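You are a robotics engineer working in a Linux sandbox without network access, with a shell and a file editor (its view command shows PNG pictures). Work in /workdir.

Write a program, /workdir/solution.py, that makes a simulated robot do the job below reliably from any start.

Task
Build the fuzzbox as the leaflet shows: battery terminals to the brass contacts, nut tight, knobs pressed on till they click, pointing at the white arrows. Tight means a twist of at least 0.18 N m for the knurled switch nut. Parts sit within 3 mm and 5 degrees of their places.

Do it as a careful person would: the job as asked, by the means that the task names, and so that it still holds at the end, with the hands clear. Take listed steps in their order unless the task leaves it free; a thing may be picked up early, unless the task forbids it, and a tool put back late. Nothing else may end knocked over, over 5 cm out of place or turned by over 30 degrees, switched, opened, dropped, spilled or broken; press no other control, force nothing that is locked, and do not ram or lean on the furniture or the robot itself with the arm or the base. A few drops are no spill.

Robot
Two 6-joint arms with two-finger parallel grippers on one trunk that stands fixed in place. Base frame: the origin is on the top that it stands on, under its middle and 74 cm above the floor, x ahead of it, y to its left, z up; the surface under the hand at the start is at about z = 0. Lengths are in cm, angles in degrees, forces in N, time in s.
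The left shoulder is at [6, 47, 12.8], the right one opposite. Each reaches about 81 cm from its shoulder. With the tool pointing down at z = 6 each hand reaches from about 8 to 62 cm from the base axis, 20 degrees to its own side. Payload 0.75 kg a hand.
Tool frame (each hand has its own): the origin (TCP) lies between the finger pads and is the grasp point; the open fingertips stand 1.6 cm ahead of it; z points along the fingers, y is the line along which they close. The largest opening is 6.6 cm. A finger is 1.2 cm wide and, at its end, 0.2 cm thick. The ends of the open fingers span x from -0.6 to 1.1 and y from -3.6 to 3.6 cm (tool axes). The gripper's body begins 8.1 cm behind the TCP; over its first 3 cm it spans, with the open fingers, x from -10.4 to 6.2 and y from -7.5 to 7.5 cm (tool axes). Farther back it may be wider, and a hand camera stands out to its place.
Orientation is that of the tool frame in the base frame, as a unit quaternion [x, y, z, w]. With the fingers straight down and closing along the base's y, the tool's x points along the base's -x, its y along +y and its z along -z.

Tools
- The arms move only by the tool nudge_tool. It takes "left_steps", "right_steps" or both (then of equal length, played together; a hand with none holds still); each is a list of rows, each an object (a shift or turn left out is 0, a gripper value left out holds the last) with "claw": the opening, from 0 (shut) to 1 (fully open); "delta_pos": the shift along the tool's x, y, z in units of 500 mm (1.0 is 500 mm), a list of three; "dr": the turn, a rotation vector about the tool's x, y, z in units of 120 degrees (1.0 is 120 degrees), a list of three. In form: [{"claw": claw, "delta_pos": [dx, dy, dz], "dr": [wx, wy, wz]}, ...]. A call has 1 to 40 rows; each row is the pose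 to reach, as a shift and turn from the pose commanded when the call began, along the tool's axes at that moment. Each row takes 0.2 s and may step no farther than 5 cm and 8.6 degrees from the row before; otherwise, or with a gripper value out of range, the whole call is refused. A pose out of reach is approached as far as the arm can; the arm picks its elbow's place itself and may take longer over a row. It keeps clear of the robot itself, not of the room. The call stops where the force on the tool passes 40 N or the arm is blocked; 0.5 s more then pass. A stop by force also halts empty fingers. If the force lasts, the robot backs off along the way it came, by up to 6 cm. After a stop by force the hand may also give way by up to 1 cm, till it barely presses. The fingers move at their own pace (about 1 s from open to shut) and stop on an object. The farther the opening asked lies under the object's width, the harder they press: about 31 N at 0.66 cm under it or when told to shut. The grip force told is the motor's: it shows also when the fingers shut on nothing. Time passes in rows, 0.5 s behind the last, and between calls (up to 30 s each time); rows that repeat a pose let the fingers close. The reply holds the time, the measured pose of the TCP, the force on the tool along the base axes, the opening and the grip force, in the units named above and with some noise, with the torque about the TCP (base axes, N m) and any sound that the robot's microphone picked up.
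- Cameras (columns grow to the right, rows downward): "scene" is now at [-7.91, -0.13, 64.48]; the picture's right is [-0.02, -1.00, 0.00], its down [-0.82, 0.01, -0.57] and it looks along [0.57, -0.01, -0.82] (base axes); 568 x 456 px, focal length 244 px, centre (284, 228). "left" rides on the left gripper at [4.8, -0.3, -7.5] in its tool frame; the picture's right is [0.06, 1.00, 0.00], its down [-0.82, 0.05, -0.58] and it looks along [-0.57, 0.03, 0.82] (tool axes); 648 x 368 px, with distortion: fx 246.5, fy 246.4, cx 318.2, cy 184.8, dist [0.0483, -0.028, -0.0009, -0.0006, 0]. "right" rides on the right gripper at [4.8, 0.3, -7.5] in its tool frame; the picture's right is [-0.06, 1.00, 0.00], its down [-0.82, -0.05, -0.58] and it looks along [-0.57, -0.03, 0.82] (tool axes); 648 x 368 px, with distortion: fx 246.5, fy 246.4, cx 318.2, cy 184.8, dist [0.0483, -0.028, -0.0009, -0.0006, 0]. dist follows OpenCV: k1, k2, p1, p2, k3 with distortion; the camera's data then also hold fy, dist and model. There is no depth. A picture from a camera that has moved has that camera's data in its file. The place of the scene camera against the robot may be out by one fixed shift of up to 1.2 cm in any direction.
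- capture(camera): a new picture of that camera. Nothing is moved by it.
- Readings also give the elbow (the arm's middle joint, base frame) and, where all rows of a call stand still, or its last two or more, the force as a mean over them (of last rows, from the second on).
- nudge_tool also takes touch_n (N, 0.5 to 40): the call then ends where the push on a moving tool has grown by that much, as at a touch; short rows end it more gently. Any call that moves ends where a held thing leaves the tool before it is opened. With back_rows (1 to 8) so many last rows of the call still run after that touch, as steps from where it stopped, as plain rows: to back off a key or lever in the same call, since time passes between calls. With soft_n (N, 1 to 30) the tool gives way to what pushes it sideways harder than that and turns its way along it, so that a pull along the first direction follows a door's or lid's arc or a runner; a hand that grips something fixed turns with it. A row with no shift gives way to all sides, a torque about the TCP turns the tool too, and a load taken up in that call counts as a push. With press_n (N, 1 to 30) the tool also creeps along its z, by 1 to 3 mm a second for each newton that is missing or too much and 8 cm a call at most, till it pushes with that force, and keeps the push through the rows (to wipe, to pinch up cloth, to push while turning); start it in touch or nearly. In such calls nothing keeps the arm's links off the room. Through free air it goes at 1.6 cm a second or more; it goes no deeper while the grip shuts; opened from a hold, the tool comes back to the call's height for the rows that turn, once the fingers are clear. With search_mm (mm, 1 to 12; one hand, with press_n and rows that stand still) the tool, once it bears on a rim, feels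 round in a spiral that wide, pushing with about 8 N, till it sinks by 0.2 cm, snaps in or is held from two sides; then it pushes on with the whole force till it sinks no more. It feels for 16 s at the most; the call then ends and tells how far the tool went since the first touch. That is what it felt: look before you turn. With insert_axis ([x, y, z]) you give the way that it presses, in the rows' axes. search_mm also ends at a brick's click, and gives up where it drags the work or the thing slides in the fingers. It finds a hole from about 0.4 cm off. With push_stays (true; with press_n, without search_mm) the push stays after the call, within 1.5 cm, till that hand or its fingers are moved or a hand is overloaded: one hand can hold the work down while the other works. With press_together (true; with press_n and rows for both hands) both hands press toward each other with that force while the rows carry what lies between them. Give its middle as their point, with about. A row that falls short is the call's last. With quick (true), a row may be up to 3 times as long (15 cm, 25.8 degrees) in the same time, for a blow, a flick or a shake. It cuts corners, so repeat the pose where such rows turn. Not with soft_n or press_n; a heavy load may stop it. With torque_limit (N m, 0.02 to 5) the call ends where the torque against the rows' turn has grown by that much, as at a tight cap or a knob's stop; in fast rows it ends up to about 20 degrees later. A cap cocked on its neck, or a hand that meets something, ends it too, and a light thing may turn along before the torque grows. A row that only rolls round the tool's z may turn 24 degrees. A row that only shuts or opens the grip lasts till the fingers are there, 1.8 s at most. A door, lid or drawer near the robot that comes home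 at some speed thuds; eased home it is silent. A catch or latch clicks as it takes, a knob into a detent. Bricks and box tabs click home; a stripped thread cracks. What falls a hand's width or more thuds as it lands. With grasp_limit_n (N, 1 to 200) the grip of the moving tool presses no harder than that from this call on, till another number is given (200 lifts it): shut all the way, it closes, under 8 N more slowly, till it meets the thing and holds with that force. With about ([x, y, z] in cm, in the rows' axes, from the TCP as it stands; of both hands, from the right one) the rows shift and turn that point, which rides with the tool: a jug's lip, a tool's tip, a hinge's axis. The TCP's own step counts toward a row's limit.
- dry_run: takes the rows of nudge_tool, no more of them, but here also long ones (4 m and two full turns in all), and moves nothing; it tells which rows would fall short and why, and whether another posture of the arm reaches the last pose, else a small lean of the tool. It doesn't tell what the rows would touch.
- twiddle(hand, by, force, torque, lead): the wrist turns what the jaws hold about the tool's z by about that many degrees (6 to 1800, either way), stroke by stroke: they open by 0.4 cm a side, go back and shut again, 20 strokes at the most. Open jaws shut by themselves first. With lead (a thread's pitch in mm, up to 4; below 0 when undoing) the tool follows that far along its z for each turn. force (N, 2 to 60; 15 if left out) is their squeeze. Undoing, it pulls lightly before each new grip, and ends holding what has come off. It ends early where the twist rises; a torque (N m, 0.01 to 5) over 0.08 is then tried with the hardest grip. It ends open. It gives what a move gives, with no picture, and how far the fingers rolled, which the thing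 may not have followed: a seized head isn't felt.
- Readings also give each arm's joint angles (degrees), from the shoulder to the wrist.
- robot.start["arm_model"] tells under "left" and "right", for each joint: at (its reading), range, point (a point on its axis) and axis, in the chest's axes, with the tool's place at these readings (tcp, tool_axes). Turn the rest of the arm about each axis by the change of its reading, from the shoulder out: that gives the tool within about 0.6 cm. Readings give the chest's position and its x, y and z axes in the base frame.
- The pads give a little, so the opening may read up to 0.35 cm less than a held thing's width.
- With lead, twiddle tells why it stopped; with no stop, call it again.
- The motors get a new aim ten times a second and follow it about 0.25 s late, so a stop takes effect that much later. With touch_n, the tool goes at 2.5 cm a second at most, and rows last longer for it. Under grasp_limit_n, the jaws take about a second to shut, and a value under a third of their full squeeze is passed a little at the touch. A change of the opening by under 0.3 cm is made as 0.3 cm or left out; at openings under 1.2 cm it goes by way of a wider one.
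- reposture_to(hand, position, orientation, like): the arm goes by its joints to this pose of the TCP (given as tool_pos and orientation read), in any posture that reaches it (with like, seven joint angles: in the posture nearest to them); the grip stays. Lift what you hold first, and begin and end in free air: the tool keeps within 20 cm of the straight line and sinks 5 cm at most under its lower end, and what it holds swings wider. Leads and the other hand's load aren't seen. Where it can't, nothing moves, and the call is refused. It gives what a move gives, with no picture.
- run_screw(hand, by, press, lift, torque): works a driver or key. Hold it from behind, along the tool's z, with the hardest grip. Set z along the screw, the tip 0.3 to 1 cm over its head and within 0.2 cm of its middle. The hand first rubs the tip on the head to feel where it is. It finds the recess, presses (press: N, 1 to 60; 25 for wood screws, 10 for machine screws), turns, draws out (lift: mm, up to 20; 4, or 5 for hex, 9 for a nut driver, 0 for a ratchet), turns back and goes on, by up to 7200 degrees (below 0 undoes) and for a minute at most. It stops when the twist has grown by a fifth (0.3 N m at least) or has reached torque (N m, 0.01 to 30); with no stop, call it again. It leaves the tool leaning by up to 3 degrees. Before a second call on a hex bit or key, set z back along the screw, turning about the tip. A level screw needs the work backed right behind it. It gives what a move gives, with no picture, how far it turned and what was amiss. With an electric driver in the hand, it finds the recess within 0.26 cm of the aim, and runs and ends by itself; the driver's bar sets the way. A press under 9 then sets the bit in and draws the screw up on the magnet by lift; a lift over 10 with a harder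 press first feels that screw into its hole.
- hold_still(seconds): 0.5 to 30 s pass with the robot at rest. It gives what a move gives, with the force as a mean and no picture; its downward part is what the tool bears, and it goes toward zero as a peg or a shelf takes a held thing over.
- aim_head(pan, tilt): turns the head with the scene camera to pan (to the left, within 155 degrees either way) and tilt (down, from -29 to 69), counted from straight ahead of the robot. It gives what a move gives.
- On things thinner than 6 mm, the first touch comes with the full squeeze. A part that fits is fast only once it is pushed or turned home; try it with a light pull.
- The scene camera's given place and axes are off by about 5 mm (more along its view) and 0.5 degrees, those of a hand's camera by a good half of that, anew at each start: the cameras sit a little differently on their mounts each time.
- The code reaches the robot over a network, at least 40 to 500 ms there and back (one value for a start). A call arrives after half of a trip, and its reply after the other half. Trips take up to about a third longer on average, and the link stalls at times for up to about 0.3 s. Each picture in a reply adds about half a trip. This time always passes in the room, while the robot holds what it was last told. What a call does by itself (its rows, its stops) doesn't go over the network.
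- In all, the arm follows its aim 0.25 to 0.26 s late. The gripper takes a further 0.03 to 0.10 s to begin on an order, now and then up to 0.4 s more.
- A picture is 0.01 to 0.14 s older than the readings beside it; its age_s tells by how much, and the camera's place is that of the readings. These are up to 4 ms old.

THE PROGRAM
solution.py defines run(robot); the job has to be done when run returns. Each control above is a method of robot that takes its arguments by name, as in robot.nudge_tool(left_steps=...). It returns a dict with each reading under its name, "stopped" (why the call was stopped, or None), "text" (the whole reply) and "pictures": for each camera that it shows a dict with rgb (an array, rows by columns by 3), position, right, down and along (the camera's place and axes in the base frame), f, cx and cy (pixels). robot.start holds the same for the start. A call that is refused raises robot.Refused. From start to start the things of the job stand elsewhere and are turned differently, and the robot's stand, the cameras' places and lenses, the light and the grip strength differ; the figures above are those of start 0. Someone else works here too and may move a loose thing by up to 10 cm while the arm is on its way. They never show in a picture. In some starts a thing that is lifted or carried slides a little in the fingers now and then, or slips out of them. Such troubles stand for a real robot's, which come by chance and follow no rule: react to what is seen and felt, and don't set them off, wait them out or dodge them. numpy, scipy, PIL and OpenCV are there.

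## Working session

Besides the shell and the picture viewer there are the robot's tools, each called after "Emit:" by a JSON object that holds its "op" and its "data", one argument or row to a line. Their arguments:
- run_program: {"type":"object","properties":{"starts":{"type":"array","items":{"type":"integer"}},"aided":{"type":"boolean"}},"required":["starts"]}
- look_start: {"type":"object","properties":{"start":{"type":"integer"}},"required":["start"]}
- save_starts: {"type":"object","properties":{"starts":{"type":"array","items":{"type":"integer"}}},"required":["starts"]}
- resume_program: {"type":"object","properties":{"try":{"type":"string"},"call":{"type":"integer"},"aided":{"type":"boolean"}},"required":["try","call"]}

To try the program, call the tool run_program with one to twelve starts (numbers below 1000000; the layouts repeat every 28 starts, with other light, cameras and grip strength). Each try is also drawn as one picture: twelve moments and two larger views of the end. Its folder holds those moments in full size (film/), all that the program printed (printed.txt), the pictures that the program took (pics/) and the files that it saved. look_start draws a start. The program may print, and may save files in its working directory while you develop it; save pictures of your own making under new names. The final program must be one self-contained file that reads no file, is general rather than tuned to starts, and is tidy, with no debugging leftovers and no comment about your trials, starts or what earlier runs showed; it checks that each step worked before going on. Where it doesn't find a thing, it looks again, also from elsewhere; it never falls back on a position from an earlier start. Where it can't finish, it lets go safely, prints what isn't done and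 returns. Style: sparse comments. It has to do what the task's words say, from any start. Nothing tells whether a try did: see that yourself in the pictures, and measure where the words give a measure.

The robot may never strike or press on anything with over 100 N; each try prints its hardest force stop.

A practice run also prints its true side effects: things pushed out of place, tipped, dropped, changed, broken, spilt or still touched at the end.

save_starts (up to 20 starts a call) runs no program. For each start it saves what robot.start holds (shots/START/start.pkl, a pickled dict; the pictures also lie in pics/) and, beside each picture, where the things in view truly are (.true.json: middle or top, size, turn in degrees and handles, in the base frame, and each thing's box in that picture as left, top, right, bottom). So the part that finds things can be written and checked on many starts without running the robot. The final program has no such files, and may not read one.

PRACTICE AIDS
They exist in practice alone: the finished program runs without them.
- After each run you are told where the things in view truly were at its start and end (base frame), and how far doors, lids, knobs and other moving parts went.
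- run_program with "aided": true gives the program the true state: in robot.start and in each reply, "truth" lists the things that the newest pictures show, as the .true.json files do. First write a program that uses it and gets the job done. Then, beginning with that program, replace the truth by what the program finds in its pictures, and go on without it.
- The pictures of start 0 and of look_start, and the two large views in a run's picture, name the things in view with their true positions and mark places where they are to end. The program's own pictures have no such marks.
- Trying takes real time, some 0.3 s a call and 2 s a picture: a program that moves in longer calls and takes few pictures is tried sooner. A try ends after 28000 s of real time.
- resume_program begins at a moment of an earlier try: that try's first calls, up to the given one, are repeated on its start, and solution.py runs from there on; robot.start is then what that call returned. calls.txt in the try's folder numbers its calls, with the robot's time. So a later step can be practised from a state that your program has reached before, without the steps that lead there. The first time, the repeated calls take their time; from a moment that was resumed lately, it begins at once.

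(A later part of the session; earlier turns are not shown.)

```bash
cd /workdir && sed -n 175,330p runs/058_start73/dev.txt | cut -c1-170
```

```text
  [144] left circuit board BAD n=0 sh=0.00 su=0.0 [0. 0. 0. 0. 0. 0.]
[145] t=271.1 Ls [22.53  3.21  7.34] y-91 err [-0.04  0.06 -0.08] [ 0.1  0.1 -0.2] f [ 0.9 -2.4  1.2] w 5.73 off [-0.05 -0.04  2.47 -0.08  0.11 -0.25]  
[146] t=272.5 Lt [22.53  3.21  6.77] y-91 err [-0.06 -0.01 -0.02] [ 0.  -0.  -0.1] f [ 0.8 -2.5  1.1] w 5.73 off [ 0.02 -0.06  1.95  0.01  0.03 -0.07]  
[147] t=273.9 Lt [22.53  3.21  6.27] y-91 err [-0.03 -0.05 -0.02] [-0.2  0.1 -0. ] f [-0.3 -3.   2.1] w 5.73 off [ 0.07 -0.03  1.45 -0.05 -0.22 -0.05]  
[148] t=275.3 Lt [22.53  3.21  5.77] y-91 err [ 0.01 -0.1  -0.01] [-0.2  0.  -0. ] f [-0.1 -2.6  0.7] w 5.73 off [ 0.11  0.01  0.96 -0.05 -0.22 -0.03]  
[149] t=276.7 Lt [22.53  3.21  5.27] y-91 err [ 0.07 -0.12  0.05] [-0.2  0.  -0. ] f [-0.4 -3.1  1.5] w 5.73 off [ 0.14  0.07  0.52 -0.04 -0.22 -0.01]  
[150] t=278.1 Lt [22.53  3.21  4.77] y-91 err [ 0.08 -0.13  0.53] [-0.4 -0.1  0.2] f [ 0.  -1.2 13.1] w 5.73 off [ 0.16  0.09  0.5   0.13 -0.37  0.16]  
[151] t=280.9 Lt [22.53  3.21  5.19] y-91 err [ 0.05 -0.16 -0.36] [ 0.  -0.2  0.2] f [ 0.8 -7.3  5.4] w 5.73 off [0.16 0.06 0.04 0.2  0.04 0.17]  
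[152] t=282.3 Lt [22.53  3.21  4.34] y-91 err [ 0.05 -0.16  0.49] [-0.3 -0.2  0.3] f [-0.2 -1.4 16.6] w 5.73 off [ 0.18  0.06  0.03  0.21 -0.29  0.34]  
  [153] left cover ok  n=199 sh=0.99 su=0.6 [ 0.01 -0.02  0.02 -0.44  0.02 -0.13]
  hold cover pad at [ 0.04 -0.31 -0.03] up [ 0. -0. -1.]
  [153] left base BAD n=29 sh=0.63 su=3.0 [ 0.31  0.08 -0.16 -0.06  0.11  0.33]
  [153] left circuit board ok  n=45 sh=0.66 su=1.6 [ 0.23  0.08  0.07  0.07 -0.18 -0.03]
LOWER cover True off [-0.05 -0.04 -0.02 -0.29 -0.09  0.24]
[154] L grip 6.6 -> 6.59 f [-1.5  4.1 -1.2]  
[155] t=285.9 L  [22.49  3.26  8.03] y-91 err [0.06 0.   0.28] [-0.2 -0.   0. ] f [-0.4  1.2 -4.5] w 6.59   
  [156] left base BAD n=28 sh=0.88 su=1.1 [-0.02  0.   -0.08 -0.04  0.12  0.07]
  [156] left circuit board BAD n=19 sh=0.51 su=1.5 [-0.1  -0.    0.03 -0.03  0.04 -0.25]
  [156] left cover ok  n=244 sh=1.00 su=0.5 [-0.04 -0.    0.04  0.36 -0.06 -0.13]
  [156] left cover ok  n=244 sh=1.00 su=0.8 [-0.08 -0.04  0.02  0.02 -0.07  0.13]
MISS cover [-0.   -0.    0.    0.01 -0.02  0.01]
CHECKPOINT cov call 156 base [22.85  3.51  1.2 ] -90.5
[157] t=291.0 L  [38.85 13.15  9.38] y-23 err [-0.06  0.08  0.05] [-0.1  0.1  0.1] f [ 1.6 -1.1  2. ] w 6.59   
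  [158] left nut ok  n=82 sh=0.99 su=0.5 [-0.01  0.01 -0.03  0.16  0.08  0.03]
[159] t=295.2 L  [38.35 13.36  5.29] y-94 err [ 0.11 -0.06  0.04] [-0.1 -0.1  0.2] f [-4.8  5.  -1. ] w 4.09   
  [160] left nut ok  n=77 sh=0.88 su=4.4 [ 0.31  0.2   0.07  0.03 -0.05  9.64]
[161] t=297.1 Ls [38.31 13.18  4.1 ] y-84 err [ 0.11 -0.12  0.04] [-0.2 -0.1 -0.4] f [ 1.6 -1.8  2.7] w 4.09   
[162] t=298.3 Ls [38.31 13.18  3.  ] y-84 err [-0.04 -0.09  0.48] [ 0.1  0.1 -0.1] f [ 0.   0.3 15.5] w 4.09   
[163] t=299.5 Ls [38.31 13.18  3.  ] y-84 err [-0.02 -0.09  0.48] [-0.1 -0.  -0.1] f [-1.   1.1 16.8] w 4.14   
[164] t=300.7 Ls [38.31 13.18  3.  ] y-84 err [-0.01 -0.09  0.48] [-0.2 -0.1 -0.1] f [-1.6  1.3 18.3] w 4.16   
  [165] left nut ok  n=84 sh=0.95 su=3.8 [ 0.08  0.16 -0.28 -0.02  0.18 -4.51]
[166] L grip 0.0 -> 2.65 f [-0.8  1.5  0. ]  
[167] t=304.4 L  [38.12 13.03  5.7 ] y-84 err [ 0.01  0.04 -0.25] [0.3 0.  0.2] f [-1.   1.7 -3.8] w 2.65   
  [168] left nut ok  n=72 sh=0.96 su=5.6 [-0.27  0.17 -0.16  1.12 -0.45  2.28]
  [168] left nut ok  n=72 sh=0.96 su=0.6 [-0.01  0.03 -0.03  0.38 -0.43  0.21]
trouble: the nut sits badly in the hand
[170] t=307.9 Ls [37.91 13.07  4.47] y-86 err [-0.29  0.27 -0.52] [ 0.4  0.4 -0. ] f [ 1.  -2.   1.8] w 2.65   
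[171] t=309.1 Lt [37.91 13.07  3.87] y-86 err [-0.01  0.01 -0.23] [-0.1 -0.2 -0.3] f [-4.9  4.6  0.3] w 2.65   
[172] L grip 4.1 -> 4.14 f [ 1.6 -1.7  0.3]  
[173] t=312.1 L  [37.88 13.05  9.65] y-87 err [ 0.01  0.05 -0.13] [ 0.2 -0.2 -0.2] f [ 0.4  2.4 -3.6] w 4.14   
[174] t=314.9 L  [27. 35. 20.] y-30 err [-0.09 -0.    0.03] [-0.   0.1 -0.1] f [ 3.7 -2.8  1.8] w 4.14   
[176] R RESYNC [23.7  -1.67 15.44]
[176] t=319.7 R  [23.56 -1.59 14.76] y30 err [ 0.14 -0.08  0.68] [ 0.6 -0.5  0.5] f [-1.3 -1.9 -1.3] w 5.69   
[177] R grip 6.6 -> 6.59 f [1.6 4.8 1.8]  
  [178] right cover ok  n=211 sh=0.99 su=1.9 [-0.03 -0.09  0.18  0.06  0.11  0.23]
  [178] right nut BAD n=11 sh=0.22 su=3.1 [ 0.91 -0.01  0.04  1.29  3.68  0.08]
[179] t=324.9 R  [23.53 -2.6  14.77] y-30 err [ 0.05  0.07 -0.03] [0.2 0.3 0.2] f [3.  7.3 1.2] w 6.59   
  [180] right cover ok  n=157 sh=0.89 su=0.9 [-0.07 -0.03  0.01 -0.02  0.02 -0.11]
  [180] right nut BAD n=17 sh=0.27 su=3.8 [ 0.59 -0.41 -0.61  4.11 13.24  0.21]
[181] t=328.7 R  [ 27. -35.  20.] y30 err [ 0.01 -0.09 -0.1 ] [-0.1 -0.1 -0.1] f [3.1 2.7 0.8] w 6.59   
[183] t=333.3 L  [39.59 15.3   9.88] y-100 err [ 0.11 -0.31 -0.1 ] [-0.1 -0.2  0.5] f [-5.3  3.3 -0.1] w 4.14   
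[184] L grip 6.6 -> 6.59 f [-0.5  1.1  0.1]  
[187] t=343.1 L  [39.59 10.9   9.88] y100 err [ 0.08  0.05 -0.27] [ 0.4  0.1 -0.1] f [-3.7  4.9 -0.2] w 6.59   
[189] t=347.8 L  [36.97 13.1   9.88] y0 err [-0.02  0.16  0.  ] [-0.3 -0.2 -0.1] f [ 4.4 -6.9  0.1] w 6.59   
EXAMINE nut False [45.01 18.3   9.75] yaw 83 up [-0.06  0.74 -0.67]
[191] t=355.9 L  [38.85 13.25  9.38] y-23 err [-0.01  0.03 -0.13] [ 0.   0.3 -0. ] f [-4.8  4.9 -0.5] w 6.59   
  [192] left nut ok  n=80 sh=0.94 su=0.7 [-0.   -0.02 -0.09  0.08  0.03  0.02]
[193] t=360.7 L  [38.26 13.44  5.28] y-109 err [ 0.04  0.05 -0.13] [0.1 0.2 0. ] f [-4.6  5.4 -0.5] w 4.09   
  [194] left nut ok  n=78 sh=0.89 su=5.2 [-0.4   0.26  0.12 -0.04  0.06  8.5 ]
[195] t=362.6 Ls [38.15 13.22  4.1 ] y-101 err [ 0.01 -0.04 -0.05] [-0.   0.1  0. ] f [ 0.9 -1.5  1.9] w 4.09   
[196] t=363.8 Ls [38.15 13.22  3.  ] y-101 err [-0.02 -0.05  0.54] [-0.2 -0.2  0.2] f [-2.3  2.  17.4] w 3.99   
[197] t=365.0 Ls [38.15 13.22  3.  ] y-101 err [-0.01 -0.05  0.53] [-0.2 -0.2  0.2] f [-3.4  1.8 18.5] w 3.99   
[198] t=366.2 Ls [38.15 13.22  3.  ] y-101 err [-0.01 -0.05  0.53] [-0.2 -0.2  0.2] f [-2.9  2.2 19.1] w 3.99   
  [199] left nut ok  n=86 sh=0.96 su=3.3 [-0.14  0.03 -0.24 -0.26 -0.13 -4.44]
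[200] L grip 0.0 -> 2.5 f [ 0.9 -1.2  4.7]  
[201] t=369.9 L  [38.19 13.13  5.72] y-101 err [-0.03  0.13 -0.43] [ 0.2  0.2 -0.5] f [-1.1  1.4 -3.1] w 2.5   
  [202] left nut ok  n=74 sh=0.99 su=5.5 [-0.18 -0.29 -0.17 -0.24  1.13  2.19]
  [202] left nut ok  n=74 sh=0.99 su=0.6 [-0.04 -0.02 -0.04  0.11  0.56  0.4 ]
trouble: the nut sits badly in the hand
[204] t=373.4 Ls [37.82 13.33  4.5 ] y-103 err [-0.2   0.03 -0.46] [ 0.3  0.3 -0.1] f [ 1.3 -0.7  1.3] w 2.5   
[205] t=374.6 Lt [37.82 13.33  3.9 ] y-103 err [-0.09 -0.06 -0.21] [ 0.1  0.2 -0.2] f [-0.6 -1.6 12.2] w 2.5   
[206] L grip 4.1 -> 4.09 f [-0.3 -0.3 -0.5]  
[207] t=377.6 L  [37.68 13.19  9.72] y-103 err [-0.02  0.08 -0.2 ] [ 0.1  0.1 -0.2] f [-1.   0.4 -2.9] w 4.09   
[208] t=380.6 L  [27. 35. 20.] y-30 err [-0.01  0.03  0.01] [-0.3 -0.   0.1] f [ 4.5 -2.7  1.4] w 4.09   
[209] t=384.4 R  [23.47 -1.58 14.8 ] y30 err [-0.23  0.11  0.18] [ 0.3 -0.1  0.2] f [-1.9 -7.3 -3.2] w 6.59   
  [210] right cover ok  n=135 sh=0.96 su=0.8 [-0.02  0.03  0.06  0.07  0.05  0.19]
  [210] right nut BAD n=13 sh=0.24 su=3.2 [ 0.9  -0.05 -0.27  1.52  4.88 -0.  ]
[211] t=388.1 R  [23.49 -2.57 14.8 ] y-30 err [ 0.03 -0.04 -0.06] [0.2 0.1 0.1] f [2.6 8.2 0.7] w 6.59   
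  [212] right cover ok  n=154 sh=0.89 su=0.8 [-0.05 -0.02  0.03  0.   -0.01 -0.14]
  [212] right nut BAD n=19 sh=0.32 su=3.9 [ 0.63 -0.39 -0.77  4.3  13.34  0.39]
[213] t=391.8 R  [ 27. -35.  20.] y30 err [-0.08 -0.09  0.  ] [-0.2 -0.1 -0.1] f [3.1 2.4 1. ] w 6.59   
[215] t=396.4 L  [39.59 15.5   9.88] y-100 err [ 0.25 -0.38 -0.31] [-0.1  0.  -0. ] f [-3.8  3.   1.2] w 4.09   
[216] L grip 6.6 -> 6.59 f [-2.1  1.7 -1.3]  
[219] t=406.3 L  [39.59 11.1   9.88] y100 err [ 0.01 -0.   -0.2 ] [ 0.6  0.2 -0.2] f [-7.5  8.8 -2.3] w 6.59   
[221] t=411.0 L  [36.97 13.3   9.88] y0 err [ 0.03 -0.04 -0.02] [-0.4 -0.4 -0.1] f [ 3.2 -5.8  0.4] w 6.59   
EXAMINE nut False [38.1  13.28  1.19] yaw -177 up [0.03 0.03 1.  ]
[223] t=419.4 L  [38.85 13.45  9.38] y-23 err [-0.07  0.16 -0.15] [0.  0.3 0.1] f [-5.1  3.6 -1.5] w 6.59   
  [224] left nut ok  n=82 sh=0.98 su=0.5 [-0.01  0.01 -0.04  0.1   0.06  0.04]
[225] t=423.9 L  [38.26 13.55  5.29] y-98 err [ 0.03 -0.06 -0.07] [-0.1  0.2 -0.2] f [-4.9  5.5  0.2] w 4.09   
  [226] left nut ok  n=81 sh=0.93 su=4.2 [0.33 0.2  0.11 0.11 0.01 5.25]
[227] t=425.5 Ls [38.16 13.38  4.11] y-93 err [ 0.15 -0.09  0.12] [ 0.  -0.2  0.2] f [ 1.1 -1.3  2.6] w 4.09   
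[228] t=426.7 Ls [38.16 13.38  3.01] y-93 err [ 0.07 -0.08  0.57] [-0.3 -0.2 -0.3] f [ 1.3  1.3 17.3] w 4.14   
[229] t=427.9 Ls [38.16 13.38  3.01] y-93 err [ 0.07 -0.09  0.57] [-0.4 -0.3 -0.3] f [ 0.6 -0.2 17.8] w 4.12   
[230] t=429.1 Ls [38.16 13.38  3.01] y-93 err [ 0.08 -0.09  0.57] [-0.5 -0.4 -0.3] f [ 0.5  1.1 20.6] w 4.16   
  [231] left nut ok  n=83 sh=0.94 su=3.5 [ 0.07  0.18 -0.2  -0.03  0.28 -4.36]
[232] L grip 0.0 -> 2.5 f [-3.3  5.5 -0.1]  
[233] t=432.8 L  [37.95 13.28  5.75] y-93 err [-0.11  0.07 -0.6 ] [0.4 0.3 0.3] f [-0.3  0.9 -4.1] w 2.5   
  [234] left nut ok  n=73 sh=0.97 su=5.5 [-0.31  0.09 -0.18  1.67 -0.49  2.57]
  [234] left nut ok  n=71 sh=0.96 su=0.6 [-0.01  0.03 -0.03  0.37 -0.32  0.02]
trouble: the nut sits badly in the hand
[236] t=436.4 Ls [37.8  13.24  4.5 ] y-96 err [-0.18  0.05 -0.49] [0.2 0.6 0.2] f [-4.9  4.7 -0.4] w 2.5   
[237] t=437.6 Lt [37.8  13.24  3.9 ] y-96 err [-0.05 -0.08 -0.2 ] [-0.  -0.1 -0. ] f [ 1.3 -0.3 11.7] w 2.5   
[238] L grip 4.1 -> 4.09 f [0.9 0.8 0.6]  
[239] t=440.6 L  [37.78 13.07  9.71] y-96 err [-0.02 -0.05 -0.18] [0.2 0.1 0.1] f [-0.8  1.6 -2.4] w 4.09   
[240] t=443.4 L  [27. 35. 20.] y-30 err [-0.18 -0.01 -0.07] [-0.2  0.2 -0.1] f [ 4.2 -2.5  1.5] w 4.09   
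[241] t=447.2 R  [23.45 -1.55 14.82] y30 err [-0.03 -0.12 -0.02] [ 0.2 -0.  -0.1] f [-3.1 -6.7 -1.9] w 6.59   
  [242] right cover ok  n=126 sh=0.97 su=0.9 [0.02 0.07 0.06 0.07 0.04 0.08]
  [242] right nut BAD n=17 sh=0.24 su=3.5 [0.71 0.57 0.95 2.83 4.04 0.18]
[243] t=450.8 R  [23.47 -2.56 14.82] y-30 err [ 0.05 -0.05 -0.02] [ 0.1 -0.2 -0. ] f [2.4 6.6 1.2] w 6.59   
  [244] right cover ok  n=161 sh=0.92 su=0.6 [-0.01 -0.04  0.01 -0.02 -0.04 -0.06]
  [244] right nut BAD n=17 sh=0.27 su=4.0 [ 0.56 -0.42 -0.59  4.32 15.09  1.31]
[245] t=454.6 R  [ 27. -35.  20.] y30 err [-0.05  0.08  0.17] [-0.2  0.4 -0.1] f [2.9 3.3 1.5] w 6.59   
[247] t=459.1 L  [39.59 15.6   9.88] y-100 err [ 0.16 -0.06 -0.24] [-0.2 -0.3  0.3] f [-5.5  4.7 -0.2] w 4.09   
[248] L grip 6.6 -> 6.59 f [-2.   1.1 -0.4]  
[251] t=469.0 L  [39.59 11.2   9.88] y100 err [-0.01  0.   -0.27] [ 0.3  0.  -0.2] f [-7.5  8.7 -2.5] w 6.59   
[253] t=473.6 L  [36.97 13.4   9.88] y0 err [-0.08 -0.11  0.03] [-0.5 -0.3  0.1] f [ 3.6 -5.6  0.1] w 6.59   
EXAMINE nut True [38.13 14.05  1.24] yaw -156 up [0.04 0.05 1.  ]
[256] t=486.1 L  [38.02 13.87  5.46] y-111 err [-0.01  0.02 -0.02] [0.1 0.2 0.1] f [-4.7  4.5 -0.8] w 4.09   
  [257] left nut ok  n=74 sh=0.86 su=4.1 [ 0.3   0.39 -0.05 -3.41 -0.2  -0.06]
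[258] t=487.8 L  [38.11 13.52  4.81] y-111 err [-0.06  0.03 -0.01] [ 0.2 -0.2  0.2] f [-5.1  5.3  0. ] w 4.09   
[259] t=489.0 Ls [38.11 13.52  4.21] y-111 err [-0.   -0.1   0.02] [-0.2 -0.1 -0.3] f [ 1.1 -1.3  1.7] w 4.09   
[260] t=490.2 Ls [38.07 13.53  3.12] y-111 err [ 0.1  -0.1   0.63] [-0.4 -0.3  0.2] f [-2.   0.3 17.9] w 3.99   
[261] t=491.4 Ls [38.07 13.53  3.12] y-111 err [ 0.11 -0.12  0.63] [-0.5 -0.4  0.2] f [-2.6  2.  19.6] w 3.95   
[262] t=492.6 Ls [38.07 13.53  3.12] y-111 err [ 0.1  -0.12  0.61] [-0.6 -0.6  0.2] f [-3.8  4.5 18.7] w 3.97   
  [263] left nut ok  n=88 sh=0.98 su=5.4 [ 0.14  0.17 -0.28  0.65  1.35 -0.07]
[264] L grip 0.0 -> 2.62 f [ 4.2 -2.9  2.4]  
[265] t=496.3 L  [38.46 13.49  5.88] y-111 err [-0.15  0.09 -0.33] [ 0.3  0.5 -0.7] f [-1.6  1.  -4.4] w 2.62   
  [266] left nut ok  n=76 sh=1.00 su=5.2 [-0.12  0.31 -0.1   0.93 -0.75  3.47]
  [266] left nut ok  n=75 sh=1.00 su=0.6 [-0.    0.02 -0.01 -0.08 -0.33  0.49]
trouble: the nut sits badly in the hand
[268] t=499.8 Ls [37.86 13.78  4.59] y-114 err [-0.04  0.28 -0.67] [0.2 0.3 0.1] f [ 0.6 -1.8  2. ] w 2.62   
[269] t=501.0 Lt [37.86 13.78  3.99] y-114 err [ 0.09  0.12 -0.19] [-0.1 -0.   0.2] f [-4.9  6.2  3.1] w 2.6   
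[270] L grip 4.1 -> 4.12 f [-1.4  0.7  0.4]  
[271] t=504.0 L  [38.02 13.78  9.81] y-114 err [-0.03  0.05 -0.19] [0.1 0.  0.2] f [-1.2  0.8 -2.9] w 4.12   
[272] t=507.2 L  [27. 35. 20.] y-30 err [-0.03 -0.   -0.01] [ 0.   0.1 -0.1] f [ 3.2 -3.1  1.9] w 4.12   
[273] t=511.0 R  [23.58 -1.43 14.83] y30 err [ 0.17 -0.03 -0.02] [ 0.1  0.1 -0. ] f [-3.  -6.6 -1.7] w 6.59   
  [274] right cover ok  n=217 sh=0.97 su=1.6 [ 0.03 -0.04  0.13  0.04  0.06  0.2 ]
  [274] right nut BAD n=11 sh=0.20 su=3.1 [ 0.92 -0.   -0.18 -0.17  2.38  0.02]
[275] t=514.7 R  [23.57 -2.46 14.83] y-30 err [ 0.1  -0.02 -0.  ] [-0.1 -0.2 -0.1] f [3.  6.8 0.5] w 6.59   
  [276] right cover ok  n=162 sh=0.94 su=0.9 [-0.05  0.   -0.03  0.01 -0.02 -0.11]
  [276] right nut BAD n=18 sh=0.28 su=3.8 [ 0.64 -0.38 -0.82  4.1  12.38 -0.81]
[277] t=518.5 R  [ 27. -35.  20.] y30 err [-0.05  0.13 -0.08] [0.  0.  0.1] f [3.4 2.9 0.5] w 6.59   
[279] t=523.0 L  [39.79 15.8   9.88] y-100 err [ 0.16 -0.07 -0.45] [0.1 0.3 0. ] f [-5.3  2.4 -0.4] w 4.12   
[280] L grip 6.6 -> 6.59 f [-1.4  2.1 -0.8]  
[283] t=533.0 L  [39.79 11.4   9.88] y100 err [-0.02 -0.07 -0.36] [ 0.3  0.  -0.3] f [-5.8  9.4 -1.2] w 6.59   
[285] t=537.7 L  [37.17 13.6   9.88] y0 err [-0.02 -0.02  0.04] [ 0.  -0.1  0.3] f [ 3.6 -5.6  0.3] w 6.59   
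EXAMINE nut False [47.26 18.86  7.55] yaw 58 up [-0.73  0.54 -0.42]
[287] t=546.4 L  [39.05 13.75  9.38] y-23 err [-0.02  0.09 -0.19] [0.1 0.1 0.3] f [-4.5  5.2 -1.5] w 6.59   
  [288] left nut ok  n=78 sh=0.95 su=0.5 [-0.01  0.01 -0.04  0.1  -0.14  0.04]
[289] t=550.8 L  [38.52 14.04  5.29] y-96 err [-0.06 -0.02 -0.07] [-0.   0.1 -0. ] f [-5.1  5.6 -0.4] w 4.09   
  [290] left nut ok  n=79 sh=0.92 su=4.3 [0.34 0.21 0.1  0.01 0.05 5.14]
[291] t=552.5 Ls [38.42 13.85  4.11] y-91 err [ 0.04 -0.11 -0.08] [-0.2 -0.  -0.1] f [ 1.8 -0.6  2.3] w 4.09   
[292] t=553.7 Ls [38.42 13.85  3.01] y-91 err [ 0.   -0.07  0.6 ] [-0.4 -0.3 -0.1] f [ 0.5  1.7 18. ] w 4.05   
[293] t=554.9 Ls [38.42 13.85  3.01] y-91 err [ 0.05 -0.07  0.61] [-0.6 -0.4 -0.1] f [-0.5  2.  19.5] w 4.16   
[294] t=556.1 Ls [38.42 13.85  3.01] y-91 err [ 0.04 -0.07  0.61] [-0.6 -0.4 -0.1] f [-5.1  6.  15.5] w 4.14   
  [295] left nut ok  n=85 sh=0.97 su=2.6 [ 0.04  0.12 -0.15 -0.05  0.3  -3.73]
```

```bash
cd /workdir && cat src/5_arm.py
```

```text
# ---------------------------------------------------------------- arms

class Arm:
    """One arm: its kinematics, the errors of its readings, and moves that allow for its friction."""

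    JOINTS = [0, 1, 3, 4, 5, 6]
    PLAY = np.array([.07, .1, .1, .15, .15, .15])
    # How far a joint stays behind its aim: by sag and by friction, each plus a part per cm of gravity's lever
    SAG, SAG_RATE = np.array([0, .1, -1.1, 0, .07, 0]), np.array([0, .027, -.024, .04, .02, 0])
    RUB, RUB_RATE = np.array([.2, .15, .4, .25, .32, .32]), np.array([0, -.018, -.005, 0, 0, 0])
    LEAST_REVERSAL = np.array([.04, .2, .1, .1, .1, .15])
    SOFTNESS = np.array([1, 1, .45, 2, 2, 2])

    def __init__(self, robot, side, belief):
        self.robot, self.side, self.belief = robot, side, belief
        start = robot.start
        spec, chest = start["arm_model"][side], np.array(start["chest position"])
        self.q0, self.limits = (np.array(spec[key])[self.JOINTS] for key in ("at", "range"))
        self.pivots, self.axes = np.array(spec["point"])[self.JOINTS] + chest, unit(np.array(spec["axis"])[self.JOINTS])
        self.tool0 = pose(spec["tcp"] + chest, Rotation.from_matrix(np.transpose(spec["tool_axes"])).as_matrix())
        self.sense = -np.sign(self.axes[0, 2])
        self.mount = inv(self.read_pose(start)) @ camera_pose(start["pictures"][side])
        self.offsets = belief.add(spread(1.5, 2, 2, 2, 2, 2))
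        self.flex = belief.add(spread(0, .015, .015, .02, .02, 0))
        self.play = belief.add(spread(*self.PLAY))
        into_camera = adjoint(self.mount)
        self.mount_error = belief.add(into_camera @ spread(.22, .22, .27, .3, .3, .3) @ into_camera.T)
        self.q, self.way, self.trim = self.q0, np.ones(6), np.zeros((2, 6))
        self.sent, self.adrift, self.clicked, self.twin = self.read_pose(start), True, False, None
        self.read(start)

    def read_pose(self, reply):
        return pose(reply[self.side + "_tool_pos"], Rotation.from_quat(reply[self.side + "_orientation"]).as_matrix())

    def read(self, reply):
        self.opening, self.force = reply[self.side + "_gripper_width"], np.array(reply[self.side + "_ft_force"])
        self.twist = reply[self.side + "_wrist_torque"][2]
        self.listen(reply)
        self.stands_at(self.solve(self.read_pose(reply), np.array(reply[self.side + "_joint angles"])[self.JOINTS]))

    def listen(self, reply):
        self.clicked |= any(sound in str(reply.get("heard")) for sound in ("snap", "click"))

    def stands_at(self, q):
        travel = abs(q - self.q)
        self.belief.fade(self.play, np.exp(-travel / 25 - travel.max() / 100 - .3 * np.tanh(travel)), self.PLAY)
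        self.q = q

    def forward(self, q):
        """The tool's pose, and its shift and turn per degree of each joint."""
        T, axes, pivots = np.eye(4), [], []
        for axis, pivot, R in zip(self.axes, self.pivots, rot(self.axes * (q - self.q0)[:, None])):
            axes.append(T[:3, :3] @ axis)
            pivots.append(apply(T, pivot))
            T = T @ pose(pivot - R @ pivot, R)
        T = T @ self.tool0
        return T, np.vstack([np.cross(axes, T[:3, 3] - pivots).T * RAD, np.transpose(axes)])

    def solve(self, T, q):
        for _ in range(25):
            now, J = self.forward(q)
            miss = np.r_[T[:3, 3] - now[:3, 3], rotvec(T[:3, :3] @ now[:3, :3].T)]
            step = np.linalg.solve(J.T @ J + 1e-5 * np.eye(6), J.T @ miss)
            q = q + step / max(1, abs(step).max() / 20)
            if abs(step).max() < 1e-3:
                break
        return q

    def levers(self, q):
        return self.forward(q)[1][2] / RAD

    def error(self, q):
        """True minus read joint angles."""
        x = self.belief.x
        return x[self.offsets] + x[self.play] + x[self.flex] * (self.levers(q) + [0, 45, 30, 0, 0, 0])

    def frame(self):
        T, J = self.forward(self.q + self.error(self.q))
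        J = np.vstack([T[:3, :3].T @ J[:3], T[:3, :3].T @ J[3:]])
        slope = np.zeros((6, Belief.SIZE))
        slope[:, self.offsets] = slope[:, self.play] = J
        slope[:, self.flex] = J * (self.levers(self.q) + [0, 45, 30, 0, 0, 0])
        return Frame(T, slope)

    @property
    def T(self):
        return self.frame().T

    def camera(self):
        return self.frame() @ self.belief.frame(self.mount, self.mount_error)

    def look(self):
        reply = self.robot.capture(camera=self.side)
        self.listen(reply)
        view = View(reply["pictures"][self.side])
        view.T, view.arm = self.camera().T, self
        view.hide_fingers(self.T, self.opening)
        return view

    def joints_for(self, T, q):
        """The reading at which the tool truly stands at T, or None if that is out of easy reach."""
        true = self.solve(T, q + self.error(q))
        q = true - self.error(true - self.error(q))
        easy = (q > self.limits[:, 0] + 4).all() and (q < self.limits[:, 1] - 4).all() and q[2] > 8 and q[4] > 8
        return q if easy and norm(self.forward(true)[0][:3, 3] - T[:3, 3]) < .01 else None

    def outward(self, point):
        away = point[:2] - self.pivots[0, :2]
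        return np.arctan2(away[1], away[0]) / RAD

    def wrist_roll(self, T):
        return wrap(heading(T) - 180 - self.outward(T[:3, 3]))

    def posture(self, T):
        """Like joints_for, from scratch: elbow up and the wrist not wound."""
        guess = [-self.sense * self.outward(T[:3, 3]), 10, 90, 0, 80, self.sense * self.wrist_roll(T)]
        return self.joints_for(T, np.array(guess))

    def reaches(self, T, bend=20):
        """Whether the tool can stand at T with the elbow still bent by so much."""
        q = self.posture(T)
        return q is not None and (q + self.error(q))[2] > bend

    def leaned(self, T, bend=20):
        """T, with the fingers leaned from or toward the shoulder as far as the reach calls for."""
        sideways = rot([0, 0, self.outward(T[:3, 3])])[:, 1]
        for lean in sorted(range(-40, 41, 4), key=abs):
            hand = pose(T[:3, 3], rot(lean * sideways) @ T[:3, :3])
            if self.reaches(hand, bend):
                return hand
        raise Trouble(f"the {self.side} arm can't reach {np.round(T[:3, 3])}")

    def lag(self, q, way):
        levers = self.levers(q)
        return (self.SAG + self.SAG_RATE * levers + way * (self.RUB + self.RUB_RATE * levers)
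                + np.where(way > 0, *self.trim))

    def path(self, stops, pace):
        """Joint readings along straight lines through the stops; the wrist rolls the way that is open."""
        T, q, path = self.T, self.q, []
        for stop in stops:
            stop = self.leaned(stop, 10)
            roll = self.wrist_roll(stop) + self.outward(stop[:3, 3]) - self.wrist_roll(T) - self.outward(T[:3, 3])
            rest = rotvec(stop[:3, :3] @ (rot([0, 0, roll]) @ T[:3, :3]).T)
            shift, first, end = stop[:3, 3] - T[:3, 3], q, self.posture(stop)
            count = int(max(norm(shift) / 2.5, (abs(roll) + norm(rest)) / 6.5) / pace) + 1
            for s in np.arange(1, count + 1) / count:
                ahead = self.joints_for(pose(T[:3, 3] + s * shift, rot(s * rest) @ rot([0, 0, s * roll]) @ T[:3, :3]), q)
                if ahead is None:
                    ahead = first + s * (end - first)
                path += list(np.linspace(q, ahead, int(abs(ahead - q)[:3].max() / (8 * pace)) + 2)[1:])
                q = ahead
            T = stop
        return path

    def spare_shoulder(self, q, least):
        """Keeps the shoulder from rising, as its friction is the worst; a slight lean of the hand makes up for it."""
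        J, others = self.forward(q)[1] * np.array([30, 30, 30, 1, 1, 1])[:, None], [0, 2, 3, 4, 5]
        more = np.clip(least - q[1], 0, 1.2)
        return q + more * np.insert(np.linalg.lstsq(J[:, others], -J[:, 1], rcond=None)[0], 1, 1)

    def move(self, *stops, pace=1., opening=None, sinking=False, touching=False, pushes=(0,)):
        """Goes through the stops, aiming each joint ahead by its friction and learning from what is left over.

        It ends with a row for each push: degrees by which the shoulder bears down, with the force kept upright.
        """
        at, way, aims, before = self.q, self.way.copy(), [], self.q
        for q in self.path(stops, pace):
            if sinking or touching:
                q = self.spare_shoulder(q, self.q[1] + .01)
            turns_back = (q - at) * way < -self.LEAST_REVERSAL
            moves = turns_back | ((q - at) * way > 0)
            way = np.where(turns_back, -way, way)
            if touching or sinking and q[1] >= self.q[1]:
                way[1], moves[1] = 1, True
            at = np.where(moves, q, at)
            aims.append(at + self.lag(at, way) - way * self.LEAST_REVERSAL * ~moves)
        levers = self.levers(at)
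        pressing = [aims[-1] + push * self.SOFTNESS * levers / levers[1] for push in pushes]
        stopped = self.send([self.forward(aim)[0] for aim in aims + pressing], opening)
        self.way = way
        if stopped:
            raise Trouble(stopped)
        if touching:
            return
        miss = aims[-1] - self.q - self.lag(self.q, way)
        if self.adrift or abs(miss).max() > 4:
            return self.resync()
        telling = ((self.q - before) * way > .08) | (miss * way > 0)
        self.trim += telling * np.clip(miss, -.6, .6) * np.where([way > 0, way < 0], .35, .2)

    def reach(self, T, across=.15, along=.2, tries=3):
        """Comes down to T and mends what is left over."""
        for _ in range(tries):
            miss = T[:3, 3] - self.T[:3, 3]
            if norm(miss[:2]) < across and abs(miss[2]) < along and norm(gap(T, self.T)[3:]) < 1.5:
                break
            if miss[2] > along or norm(gap(T, self.T)[3:5]) > 1.2:
                self.move(raised(T, .6))
            self.move(T, sinking=True)

    def pulse(self, T, push):
        """Presses at T and eases off within one call, as a click is only heard during a call; False at the force limit."""
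        try:
            self.move(T, touching=True, pushes=push * np.array([.4, .7, 1, 1, 1, 1, .5, 0]))
        except Trouble as trouble:
            if "force" not in str(trouble):
                raise
            return False
        return True

    def settled(self):
        """The aim that puts every joint in the middle of its friction, where it stays put best."""
        return self.forward(self.q + (self.lag(self.q, 1) + self.lag(self.q, -1)) / 2)[0]

    def resync(self):
        """Gives the arm, which must be free to move, a known aim again."""
        aim = self.settled()
        with suppress(self.robot.Refused):
            self.read(self.robot.reposture_to(hand=self.side, position=list(aim[:3, 3]),
                                              orientation=list(Rotation.from_matrix(aim[:3, :3]).as_quat()),
                                              like=list(np.insert(self.q, 2, 0))))
            self.sent, self.adrift = aim, False

    def grip(self, opening):
        self.send([self.settled()] * (3 if opening else 6), opening)

    def roll(self, angle, step=20, **options):
        """Turns the wrist alone, clockwise from above; tells whether it was stopped."""
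        turns = np.linspace(0, angle, int(np.ceil(abs(angle) / step)) + 1)[1:]
        self.way[5] = -self.sense * np.sign(angle)
        return self.command([np.r_[np.zeros(5), turn] for turn in turns], **options)

    def send(self, poses, opening=None):
        """Commands the poses in turn, in rows short enough for the robot; tells why it stopped, if it did."""
        rows, last = [], self.sent
        for T in poses:
            step = gap(last, T)
            count = int(max(norm(step[:3]) / 4.8, norm(step[3:]) / 8.3)) + 1
            rows += [bump(last, step * (i + 1) / count) for i in range(count)]
            last = T
        for batch in np.array_split(rows, (len(rows) + 19) // 20):
            stopped = self.command([gap(self.sent, T) for T in batch], opening)
            if stopped:
                return stopped

    def command(self, steps, opening=None, **options):
        rows = [{"delta_pos": list(step[:3] / 50), "dr": list(step[3:] / 120)} for step in steps]
        if opening is not None:
            rows[0]["claw"] = float(np.clip(opening / FULLY_OPEN, 0, 1))
        reply = self.robot.nudge_tool(**{self.side + "_steps": rows}, **options)
        self.read(reply)
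        self.sent = bump(self.sent, steps[-1])
        if reply["stopped"]:
            self.twin.read(reply)
            for arm in (self, self.twin):
                arm.sent, arm.adrift = arm.read_pose(reply), True
        return reply["stopped"]
```

```bash
cd /workdir && cat src/6_job.py
```

```text
# ---------------------------------------------------------------- the workplace

DECK = PLATE_TOP + COVER_HEIGHT
BODY = np.array([(x, y, -8.1) for x in np.linspace(-10.4, 6.2, 9) for y in np.linspace(-7.5, 7.5, 8)] + [(6.5, 0, -6)])


def gripper_points(opening):
    sections = np.array([finger_section(side, opening, z) for z in (1.7, 1, .2, -.6, -1.5, -2.5) for side in (1, -1)])
    roots = [(x, side * (opening / 2 + y), z) for side in (1, -1) for x in (-2.5, 2) for y, z in ((3, -3), (5, -5))]
    return np.vstack([*sections, *(sections[:, ::2] + sections[:, 1::2]) / 2, roots, BODY])


def kit(belief):
    """The base and what goes on it, in the leaflet's order."""
    new, all_round = partial(Part, belief), range(0, 360, 8)
    return [new("base", base_model(), (16, 5.8, PIN_TOP), flat()),
            new("battery", battery_model(), (4.8, 2.6, 1.75), flat(BATTERY_X, 0, PLATE_TOP), 1.7, .6,
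                [Hold(2.6, (.15, 0, .85))],
                [Hold(2.6, (.15, 0, .87), leans=all_round), Hold(4.8, (0, 0, .87), yaw=90, leans=all_round),
                 *[Hold(1.75, (.15, .5 * side, .87), roll=-90 * side) for side in (1, -1)]]),
            new("circuit board", board_model(), (11, 4.4, 2.9), flat(BOARD_X, 0, POST_TOP), 1, .3,
                [Hold(4.4, (0, 0, -.25)), Hold(1.6, (SHAFTS[1] - BOARD_X, 0, .95))],
                [Hold(.16, (0, 1.7 * side, .08), roll=-90 * side) for side in (1, -1)]),
            new("cover", cover_model(), (16, 5.8, COVER_HEIGHT), flat(0, 0, PLATE_TOP), 2.1, .25,
                [Hold(5.8, (0, 0, 2.1))],
                [hold for side in (1, -1) for hold in (Hold(COVER_HEIGHT, (0, 2.1 * side, 1.7), roll=-90 * side),
                                                       Hold(.2, (0, 2.8 * side, 1.7), roll=180))]),
            new("nut", nut_model(), (2.8, 2.8, 1.2), flat(SWITCH, 0, DECK + THREAD), 1.35, .5,
                [Hold(2.8, (0, 0, .7))],
                [Hold(1.2, (0, .3, .6), roll=-90), *[Hold(2.8, (0, 0, z), yaw=90, leans=all_round) for z in (.35, .85)]]),
            *[new("knob", knob_model(), (2, 2, 1.7), flat(x, 0, DECK + .1), 1.22, .95,
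                  [Hold(2, (0, 0, 1))],
                  [Hold(1.7, (0, .1, .85), roll=-90), Hold(2, (0, 0, .85), yaw=90, leans=all_round)]) for x in SHAFTS]]


def pointer_turn(view, T):
    """How far a knob's white line is turned from where the pose T has it."""
    turns = np.arange(-180, 180, 3)
    line = np.c_[np.zeros(8), np.linspace(.3, .75, 8), np.full(8, 1.7)]
    uv = np.array([view.project(apply(T @ flat(yaw=turn), line)) for turn in turns])
    return turns[(sample(view.image, uv).min(2) * view.shows(uv)).mean(1).argmax()]


def pointer_slant(view, T):
    """The same, finely, for a pose that is nearly right; None if the line isn't plainly seen."""
    along, across, turn = np.linspace(.15, .8, 14), np.linspace(-.34, .34, 35), 0
    for _ in range(3):
        uv = view.project(apply(T, np.stack(np.broadcast_arrays(across, along[:, None], 1.72), -1)))
        grey = sample(view.image, uv).min(2)
        white = np.maximum(grey - .35 * grey.max(1, keepdims=True) - .65 * np.percentile(grey, 20), 0)
        middles = white @ across / np.maximum(white.sum(1), 1e-6)
        slope, aside = np.polyfit(along, middles, 1)
        T, turn = T @ flat(aside, yaw=-np.arctan(slope) / RAD), turn - np.arctan(slope) / RAD
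    plain = np.std(middles - slope * along) < .015 and white.max(1).min() > 30 and abs(turn) < 15
    return turn if plain else None


class Bench:
    """The arms and the parts: where they are, and how the hands get about among them."""

    def __init__(self, robot):
        self.robot, self.belief = robot, Belief()
        self.arms = self.left, self.right = Arm(robot, "left", self.belief), Arm(robot, "right", self.belief)
        self.left.twin, self.right.twin = self.right, self.left
        self.base, self.battery, self.board, self.cover, self.nut, *self.knobs = self.parts = kit(self.belief)
        self.plan, self.far_edge, self.scene_shift, self.busy = None, np.inf, np.zeros(2), None

    # ---- seeing

    def known(self, but=None):
        return [part for part in self.parts if part.local is not None and part is not but]

    def fittings(self, but):
        """The nut and knobs that are on, and must not be mistaken for loose ones."""
        return [part for part in self.known(but) if part.mounted and part.round]

    def scene(self, but):
        return [(part.model, part.T) for part in self.known(but)]

    def held_by(self, arm):
        return next((part for part in self.parts if part.parent is arm), None)

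    def fit(self, view, part, turns=None):
        camera = view.arm.camera()
        view.T = camera.T
        covariance = self.belief.covariance(camera.inverse() @ part.frame())
        return Fit(view, part.model, part.T, covariance, self.scene(but=part), turns)

    def track(self, view, part, least=20, share=.55):
        """Measures a part about where it is thought to be; tells whether it was there."""
        fit = self.fit(view, part, [0] if part.round else None)
        there = fit.count >= (min(.6 * least, 12) if fit.share > .9 else least) and fit.share >= share and fit.surprise < 7
        if there:
            points = part in self.knobs and tilt(fit.T) < 30
            seen = inv(view.T) @ (self.pointing(view, fit.T) if points else fit.T)
            self.belief.update(view.arm.camera().inverse() @ part.frame(), gap(part.T, fit.T), fit.info)
            view.T = view.arm.camera().T
            if points:
                part.turn(wrap(heading(view.T @ seen) - heading(part.T)))
        return there

    def pointing(self, view, T):
        """A knob's pose, turned to its white line; on a shaft, its top is parallel to the cover."""
        top = inv(self.base.T) @ T @ flat(z=1.7)
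        if norm(top[:3, 3] - np.array([(x, 0, DECK + 2) for x in SHAFTS])).min() < 1:
            T = self.base.T @ flat(*top[:3, 3], heading(top)) @ flat(z=-1.7)
        return T @ flat(yaw=pointer_slant(view, T) or 0)

    def outermost(self):
        return next((part for part in (self.cover, self.board) if part.mounted), self.base)

    def track_pedal(self, view, least=30):
        parts = [self.base, self.board] if self.outermost() is self.board else [self.outermost()]
        return any([self.track(view, part, 50 if part is self.cover else least, .65) for part in parts])

    def locate_pedal(self, view):
        """Like track_pedal, allowing for it having been pushed."""
        for doubt in (.03, .3, 1):
            self.may_have_shifted(doubt)
            if self.track_pedal(view, 50):
                return True
        return False

    def may_have_shifted(self, doubt=.12):
        self.base.loosen(spread(doubt, doubt, 0, 0, 0, 7 * doubt))

    def see_fingers(self, view):
        arm = view.arm
        hand = self.belief.frame(arm.mount, arm.mount_error).inverse()
        view.T, view.free[:] = arm.camera().T, True
        fit = Fit(view, fingers_model(arm.opening), arm.T, self.belief.covariance(hand), turns=[0])
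        if fit.count > 20 and fit.share > .7:
            self.belief.update(hand, gap(arm.T, fit.T), fit.info)
        view.T = arm.camera().T
        view.hide_fingers(arm.T, arm.opening)

    def ground(self, xy):
        """The height of the table, the mat or the closed pedal."""
        on_pedal = self.cover.mounted & (abs((xy - self.base.T[:2, 3]) @ self.base.T[:2, :2]) < (7.5, 2.4)).all(-1)
        on_mat = self.plan.mat[tuple(np.moveaxis(self.plan.cells(xy), -1, 0))]
        return np.where(on_pedal, self.base.T[2, 3] + DECK, MAT_Z * on_mat)

    def rest_height(self, part):
        return MAT_Z + (1 if part is self.board else 0)

    def lay(self, part, xy, yaw, doubt=1., turn=5.):
        """Takes a part to be lying loose at about this place."""
        slant = 6 if part is self.cover else .4
        part.put(flat(*xy, self.rest_height(part), yaw), spread(doubt, doubt, .05 * slant + .04, slant, slant, turn))

    def spots(self, plan, part):
        """Where a plan may show a loose part; only a fallen one of its own colour is looked for on other things."""
        def claimed(xy):
            return any(other.distance([(*xy, other.T[2, 3] + .5)])[0] < .3 for other in self.known(but=part)
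                       if other.size[0] >= part.size[0] and not isinstance(other.parent, Arm))
        if part.upset and not part.round:
            return plan.spots(part.name, self.far_edge, 1.8)
        return [(xy, yaw) for xy, yaw in plan.spots(part.name, self.far_edge) if not claimed(xy)]

    def overview(self, level=1.1):
        for arm in self.arms:
            self.park(arm)
        view = View(self.robot.capture(camera="scene")["pictures"]["scene"])
        view.T[:2, 3] += self.scene_shift
        return Plan(view, MAT_Z + level)

    def spot_pedal(self):
        """Finds the pedal roughly, from above."""
        top = self.outermost()
        for pan, down in (3, 57), (-18, 62), (22, 52):
            self.robot.aim_head(pan=pan, tilt=down)
            plan = self.overview(top.seat[2, 3] + (2.6 if top is self.cover else 1.1))
            for xy, yaw in plan.spots(top.name, plan.far_edge())[:1]:
                was = yaw if self.base.local is None else heading(self.base.T)
                there = flat(*xy, MAT_Z + .32, was + wrap(2 * (yaw - was)) / 2) @ flat(-top.seat[0, 3])
                return self.base.put(there, spread(1, 1, .12, .1, .1, 3))
        raise Trouble("the pedal's base is not in sight")

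    def face_base(self, view):
        """Of the two ways round that the base may stand, takes the one that fits a view better."""
        def merit(local):
            self.base.local = local
            return self.fit(view, self.base).merit
        self.base.local = max([self.base.local, self.base.local @ flat(yaw=180)], key=merit)

    def survey(self):
        """Finds the loose parts roughly, from above."""
        self.plan = self.overview()
        self.far_edge = self.plan.far_edge()
        loose = [part for part in self.parts[1:] if part.parent is None]
        for part in loose:
            part.local = None
        for part in sorted(loose, key=lambda part: -part.size[0]):
            spots = self.spots(self.plan, part)
            if part in self.knobs:
                spots = sorted(spots[:sum(knob.local is None for knob in self.knobs)], key=lambda spot: -spot[0][1])
            for xy, yaw in spots[:1]:
                self.lay(part, xy, yaw)

    def search(self, part):
        """Looks all round the pedal, with the hands' cameras, for places where a part may lie."""
        tried = [other.T[:2, 3] for other in self.fittings(but=part)]
        for y, x in product((0, 17, -17, 32), (5, -6, 13)):
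            point = self.base.T[:3, 3] + (x, y, 0)
            arm = self.nearer_arm(point)
            view = self.look_at(arm, point, 18, arm.outward(point), -6)
            for xy in sightings(part, view, self.scene(but=part), self.ground)[:2]:
                if xy[0] < self.far_edge and all(norm(xy - other) > 2 for other in tried):
                    tried.append(xy)
                    yield xy

    def guesses(self, part, xy, yaw):
        """The places, headings and turns about them to try for a part that shows as a patch."""
        if part.long:
            return [(apply(flat(*xy, yaw=yaw), (x, 0, 0))[:2], yaw + turn, None) for x in (0, -3, 3) for turn in (0, 180)]
        if part.round:
            return [(xy, yaw, [0])]
        return [(xy, yaw + turn, range(-40, 50, 10)) for turn in (0, 90, 180, 270)]

    def recognise(self, part):
        """Finds an upright loose part anywhere near where it was, whichever way it is turned."""
        top = apply(part.T, (0, 0, part.size[2]))
        arm = self.nearer_arm(top)
        yaw = arm.outward(top) / 2
        if part.long:
            yaw += wrap(2 * (heading(part.T) - yaw)) / 2
        view = self.look_at(arm, top, 9 if part.long else 7, yaw, part.size[0] / 2 - 2.5)
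        was, fits = (part.T[:2, 3], heading(part.T)), []
        spots = self.spots(Plan(view, self.rest_height(part) + part.size[2] * .6), part)
        for spot in sorted(spots, key=lambda spot: norm(spot[0] - was[0]))[:2] + [was]:
            for xy, yaw, turns in self.guesses(part, *spot):
                self.lay(part, xy, yaw, 1 if part.long else .6, 8 if part.long else 90)
                fits.append(self.fit(view, part, turns))
            best = max(fits, key=lambda fit: fit.merit)
            if best.share > .75 and best.count > 25:
                break
        self.lay(part, best.T[:2, 3], heading(best.T), .5, 4)
        if part in self.knobs:
            self.lay(part, best.T[:2, 3], heading(best.T) + pointer_turn(view, best.T), .5, 6)
        return self.track(view, part, 25)

    def examine(self, part):
        """Finds a part that may have fallen, from three sides."""
        near, part.upset = part.T[:2, 3], True
        middle = np.r_[near, self.ground(near) + 1.1]
        arm = self.nearer_arm(middle)
        distance, along = 6 + .7 * part.size[0], arm.outward(middle) + wrap(2 * (heading(part.T) - arm.outward(middle))) / 2
        views = [self.look_at(arm, middle, distance, along + turn, distance / 4 - 2.8, 22) for turn in (-100, 100, 0)]
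        found = Fallen(part, views, self.scene(but=part), near, self.ground)
        vertices = part.vertices(found.T)
        sunk = (self.ground(vertices[:, :2]) - vertices[:, 2]).max()
        part.put(raised(found.T, max(sunk, 0)), spread(.1, .1, .1, 1.5, 1, 1))
        mistaken = any(other.distance([vertices.mean(0)])[0] < 0 for other in self.fittings(but=part))
        return found.merit > 20 and sunk < 1.3 and not mistaken

    # ---- moving

    def clearance(self, hand, opening, but=None, loose_only=False, floor=0.):
        points = apply(hand, gripper_points(opening))
        if points[:, 2].min() < floor + .1:
            return -1
        others = [other for other in self.known(but) if not isinstance(other.parent, Arm)]
        room = [other.room(points) for other in others
                if not (loose_only and self.base in (other, other.parent) and other not in self.knobs)]
        return min(room + [(self.far_edge + .5 * points[:, 2] - points[:, 0]).min()])

    def ceiling(self, start, end, radius, but=None):
        """The top of the tallest thing within radius of a level line."""
        line = np.linspace(start[:3, 3], end[:3, 3], 30)
        tops = [MAT_Z]
        for other in self.known(but):
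            line[:, 2] = other.T[2, 3] + .5
            if not isinstance(other.parent, Arm) and other.distance(line).min() < radius:
                tops.append(other.corners()[:, 2].max())
            if other is self.base and norm(line - apply(other.T, (SWITCH, 0, .5))).min() < radius + 1.5:
                tops.append(other.T[2, 3] + BUTTON_TOP)
        return max(tops)

    def safe_levels(self, arm, start, goal):
        """The two poses, each raised till the hand and its load clear the things between them."""
        held = self.held_by(arm)
        points = gripper_points(arm.opening)
        if held:
            points = np.vstack([points, apply(inv(arm.T), held.corners())])
        turned = [points @ T[:3, :3].T for T in (start, goal)]
        radius = max(norm(p[p[:, 2] < p[:, 2].min() + 2.5, :2]).max() for p in turned)
        level = self.ceiling(start, goal, max(5., radius + 1.5)) + 1.2
        for T in (start, goal):
            for _ in range(2):
                lift = level - apply(T, points)[:, 2].min()
                T = arm.leaned(raised(T, lift)) if lift > .1 else T
            yield T

    def travel(self, arm, goal, **options):
        """Up as far as the things on the way call for, across, and down to the goal."""
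        self.take_turn(arm)
        ends = arm.T, goal
        arm.move(*[T for T, end in zip(self.safe_levels(arm, *ends), ends) if T[2, 3] > end[2, 3] + .3], goal, **options)

    def park(self, arm):
        side, empty = 1 if arm is self.left else -1, self.held_by(arm) is None
        home = hand_down((27, 35 * side, 20 if empty else 12), -30 * side)
        if norm(arm.T[:3, 3] - home[:3, 3]) > 4:
            self.busy = arm
            self.travel(arm, home, pace=1.3 if empty else 1)
        if self.busy is arm:
            self.busy = None

    def take_turn(self, arm):
        if self.busy not in (None, arm):
            self.park(self.busy)
        self.busy = arm

    def nearer_arm(self, point):
        return min(self.arms, key=lambda arm: norm(point[:2] - arm.pivots[0, :2]))

    def look_at(self, arm, point, distance, yaw, back=-1., lean=0):
        out = arm.outward(point)
        for turn, pitch in [(yaw, lean), (yaw, 12), (yaw, -12), (out, 0), (out, 15), (out, 30), (out + 180, -15)]:
            hand = hand_down(point, turn, pitch) @ pose((back, 0, -distance))
            if arm.reaches(hand) and self.clearance(hand, FULLY_OPEN) > 1:
                self.take_turn(arm)
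                self.travel(arm, hand)
                if arm.opening < FULLY_OPEN - .3:
                    arm.grip(FULLY_OPEN)
                return arm.look()
        raise Trouble(f"the {arm.side} hand can't get to look at {np.round(point)}")

    def calibrate(self):
        """Lets each hand see the base from several sides, then looks for the parts."""
        self.spot_pedal()
        rough = self.base.T[:2, 3]
        for arm, side in ((self.right, 1), (self.left, -1)):
            seen = 0
            for yaw, pitch, distance in 2 * ((30, 20, 14), (-50, -15, 9), (0, 5, 9), (85, 20, 9)):
                hand = hand_down(self.base.T[:3, 3] + (0, -side, 1), side * yaw, pitch) @ pose((-1, 0, -distance))
                if seen < 4 and arm.reaches(hand):
                    self.take_turn(arm)
                    arm.move(hand)
                    view = arm.look()
                    self.see_fingers(view)
                    if arm is self.right and not seen:
                        self.face_base(view)
                    seen += self.track(view, self.base, 60, .75)
            if seen < 2:
                raise Trouble(f"the {arm.side} hand doesn't see the base")
        self.scene_shift += self.base.T[:2, 3] - rough
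        self.survey()

    def find_pedal(self, arm):
        """Finds the pedal anew, with the help of an empty hand."""
        self.spot_pedal()
        middle = apply(self.base.T, (0, 0, DECK))
        if not any(self.locate_pedal(self.look_at(arm, middle, 11, yaw)) for yaw in (0, arm.outward(middle))):
            raise Trouble("the pedal is not in sight")
```

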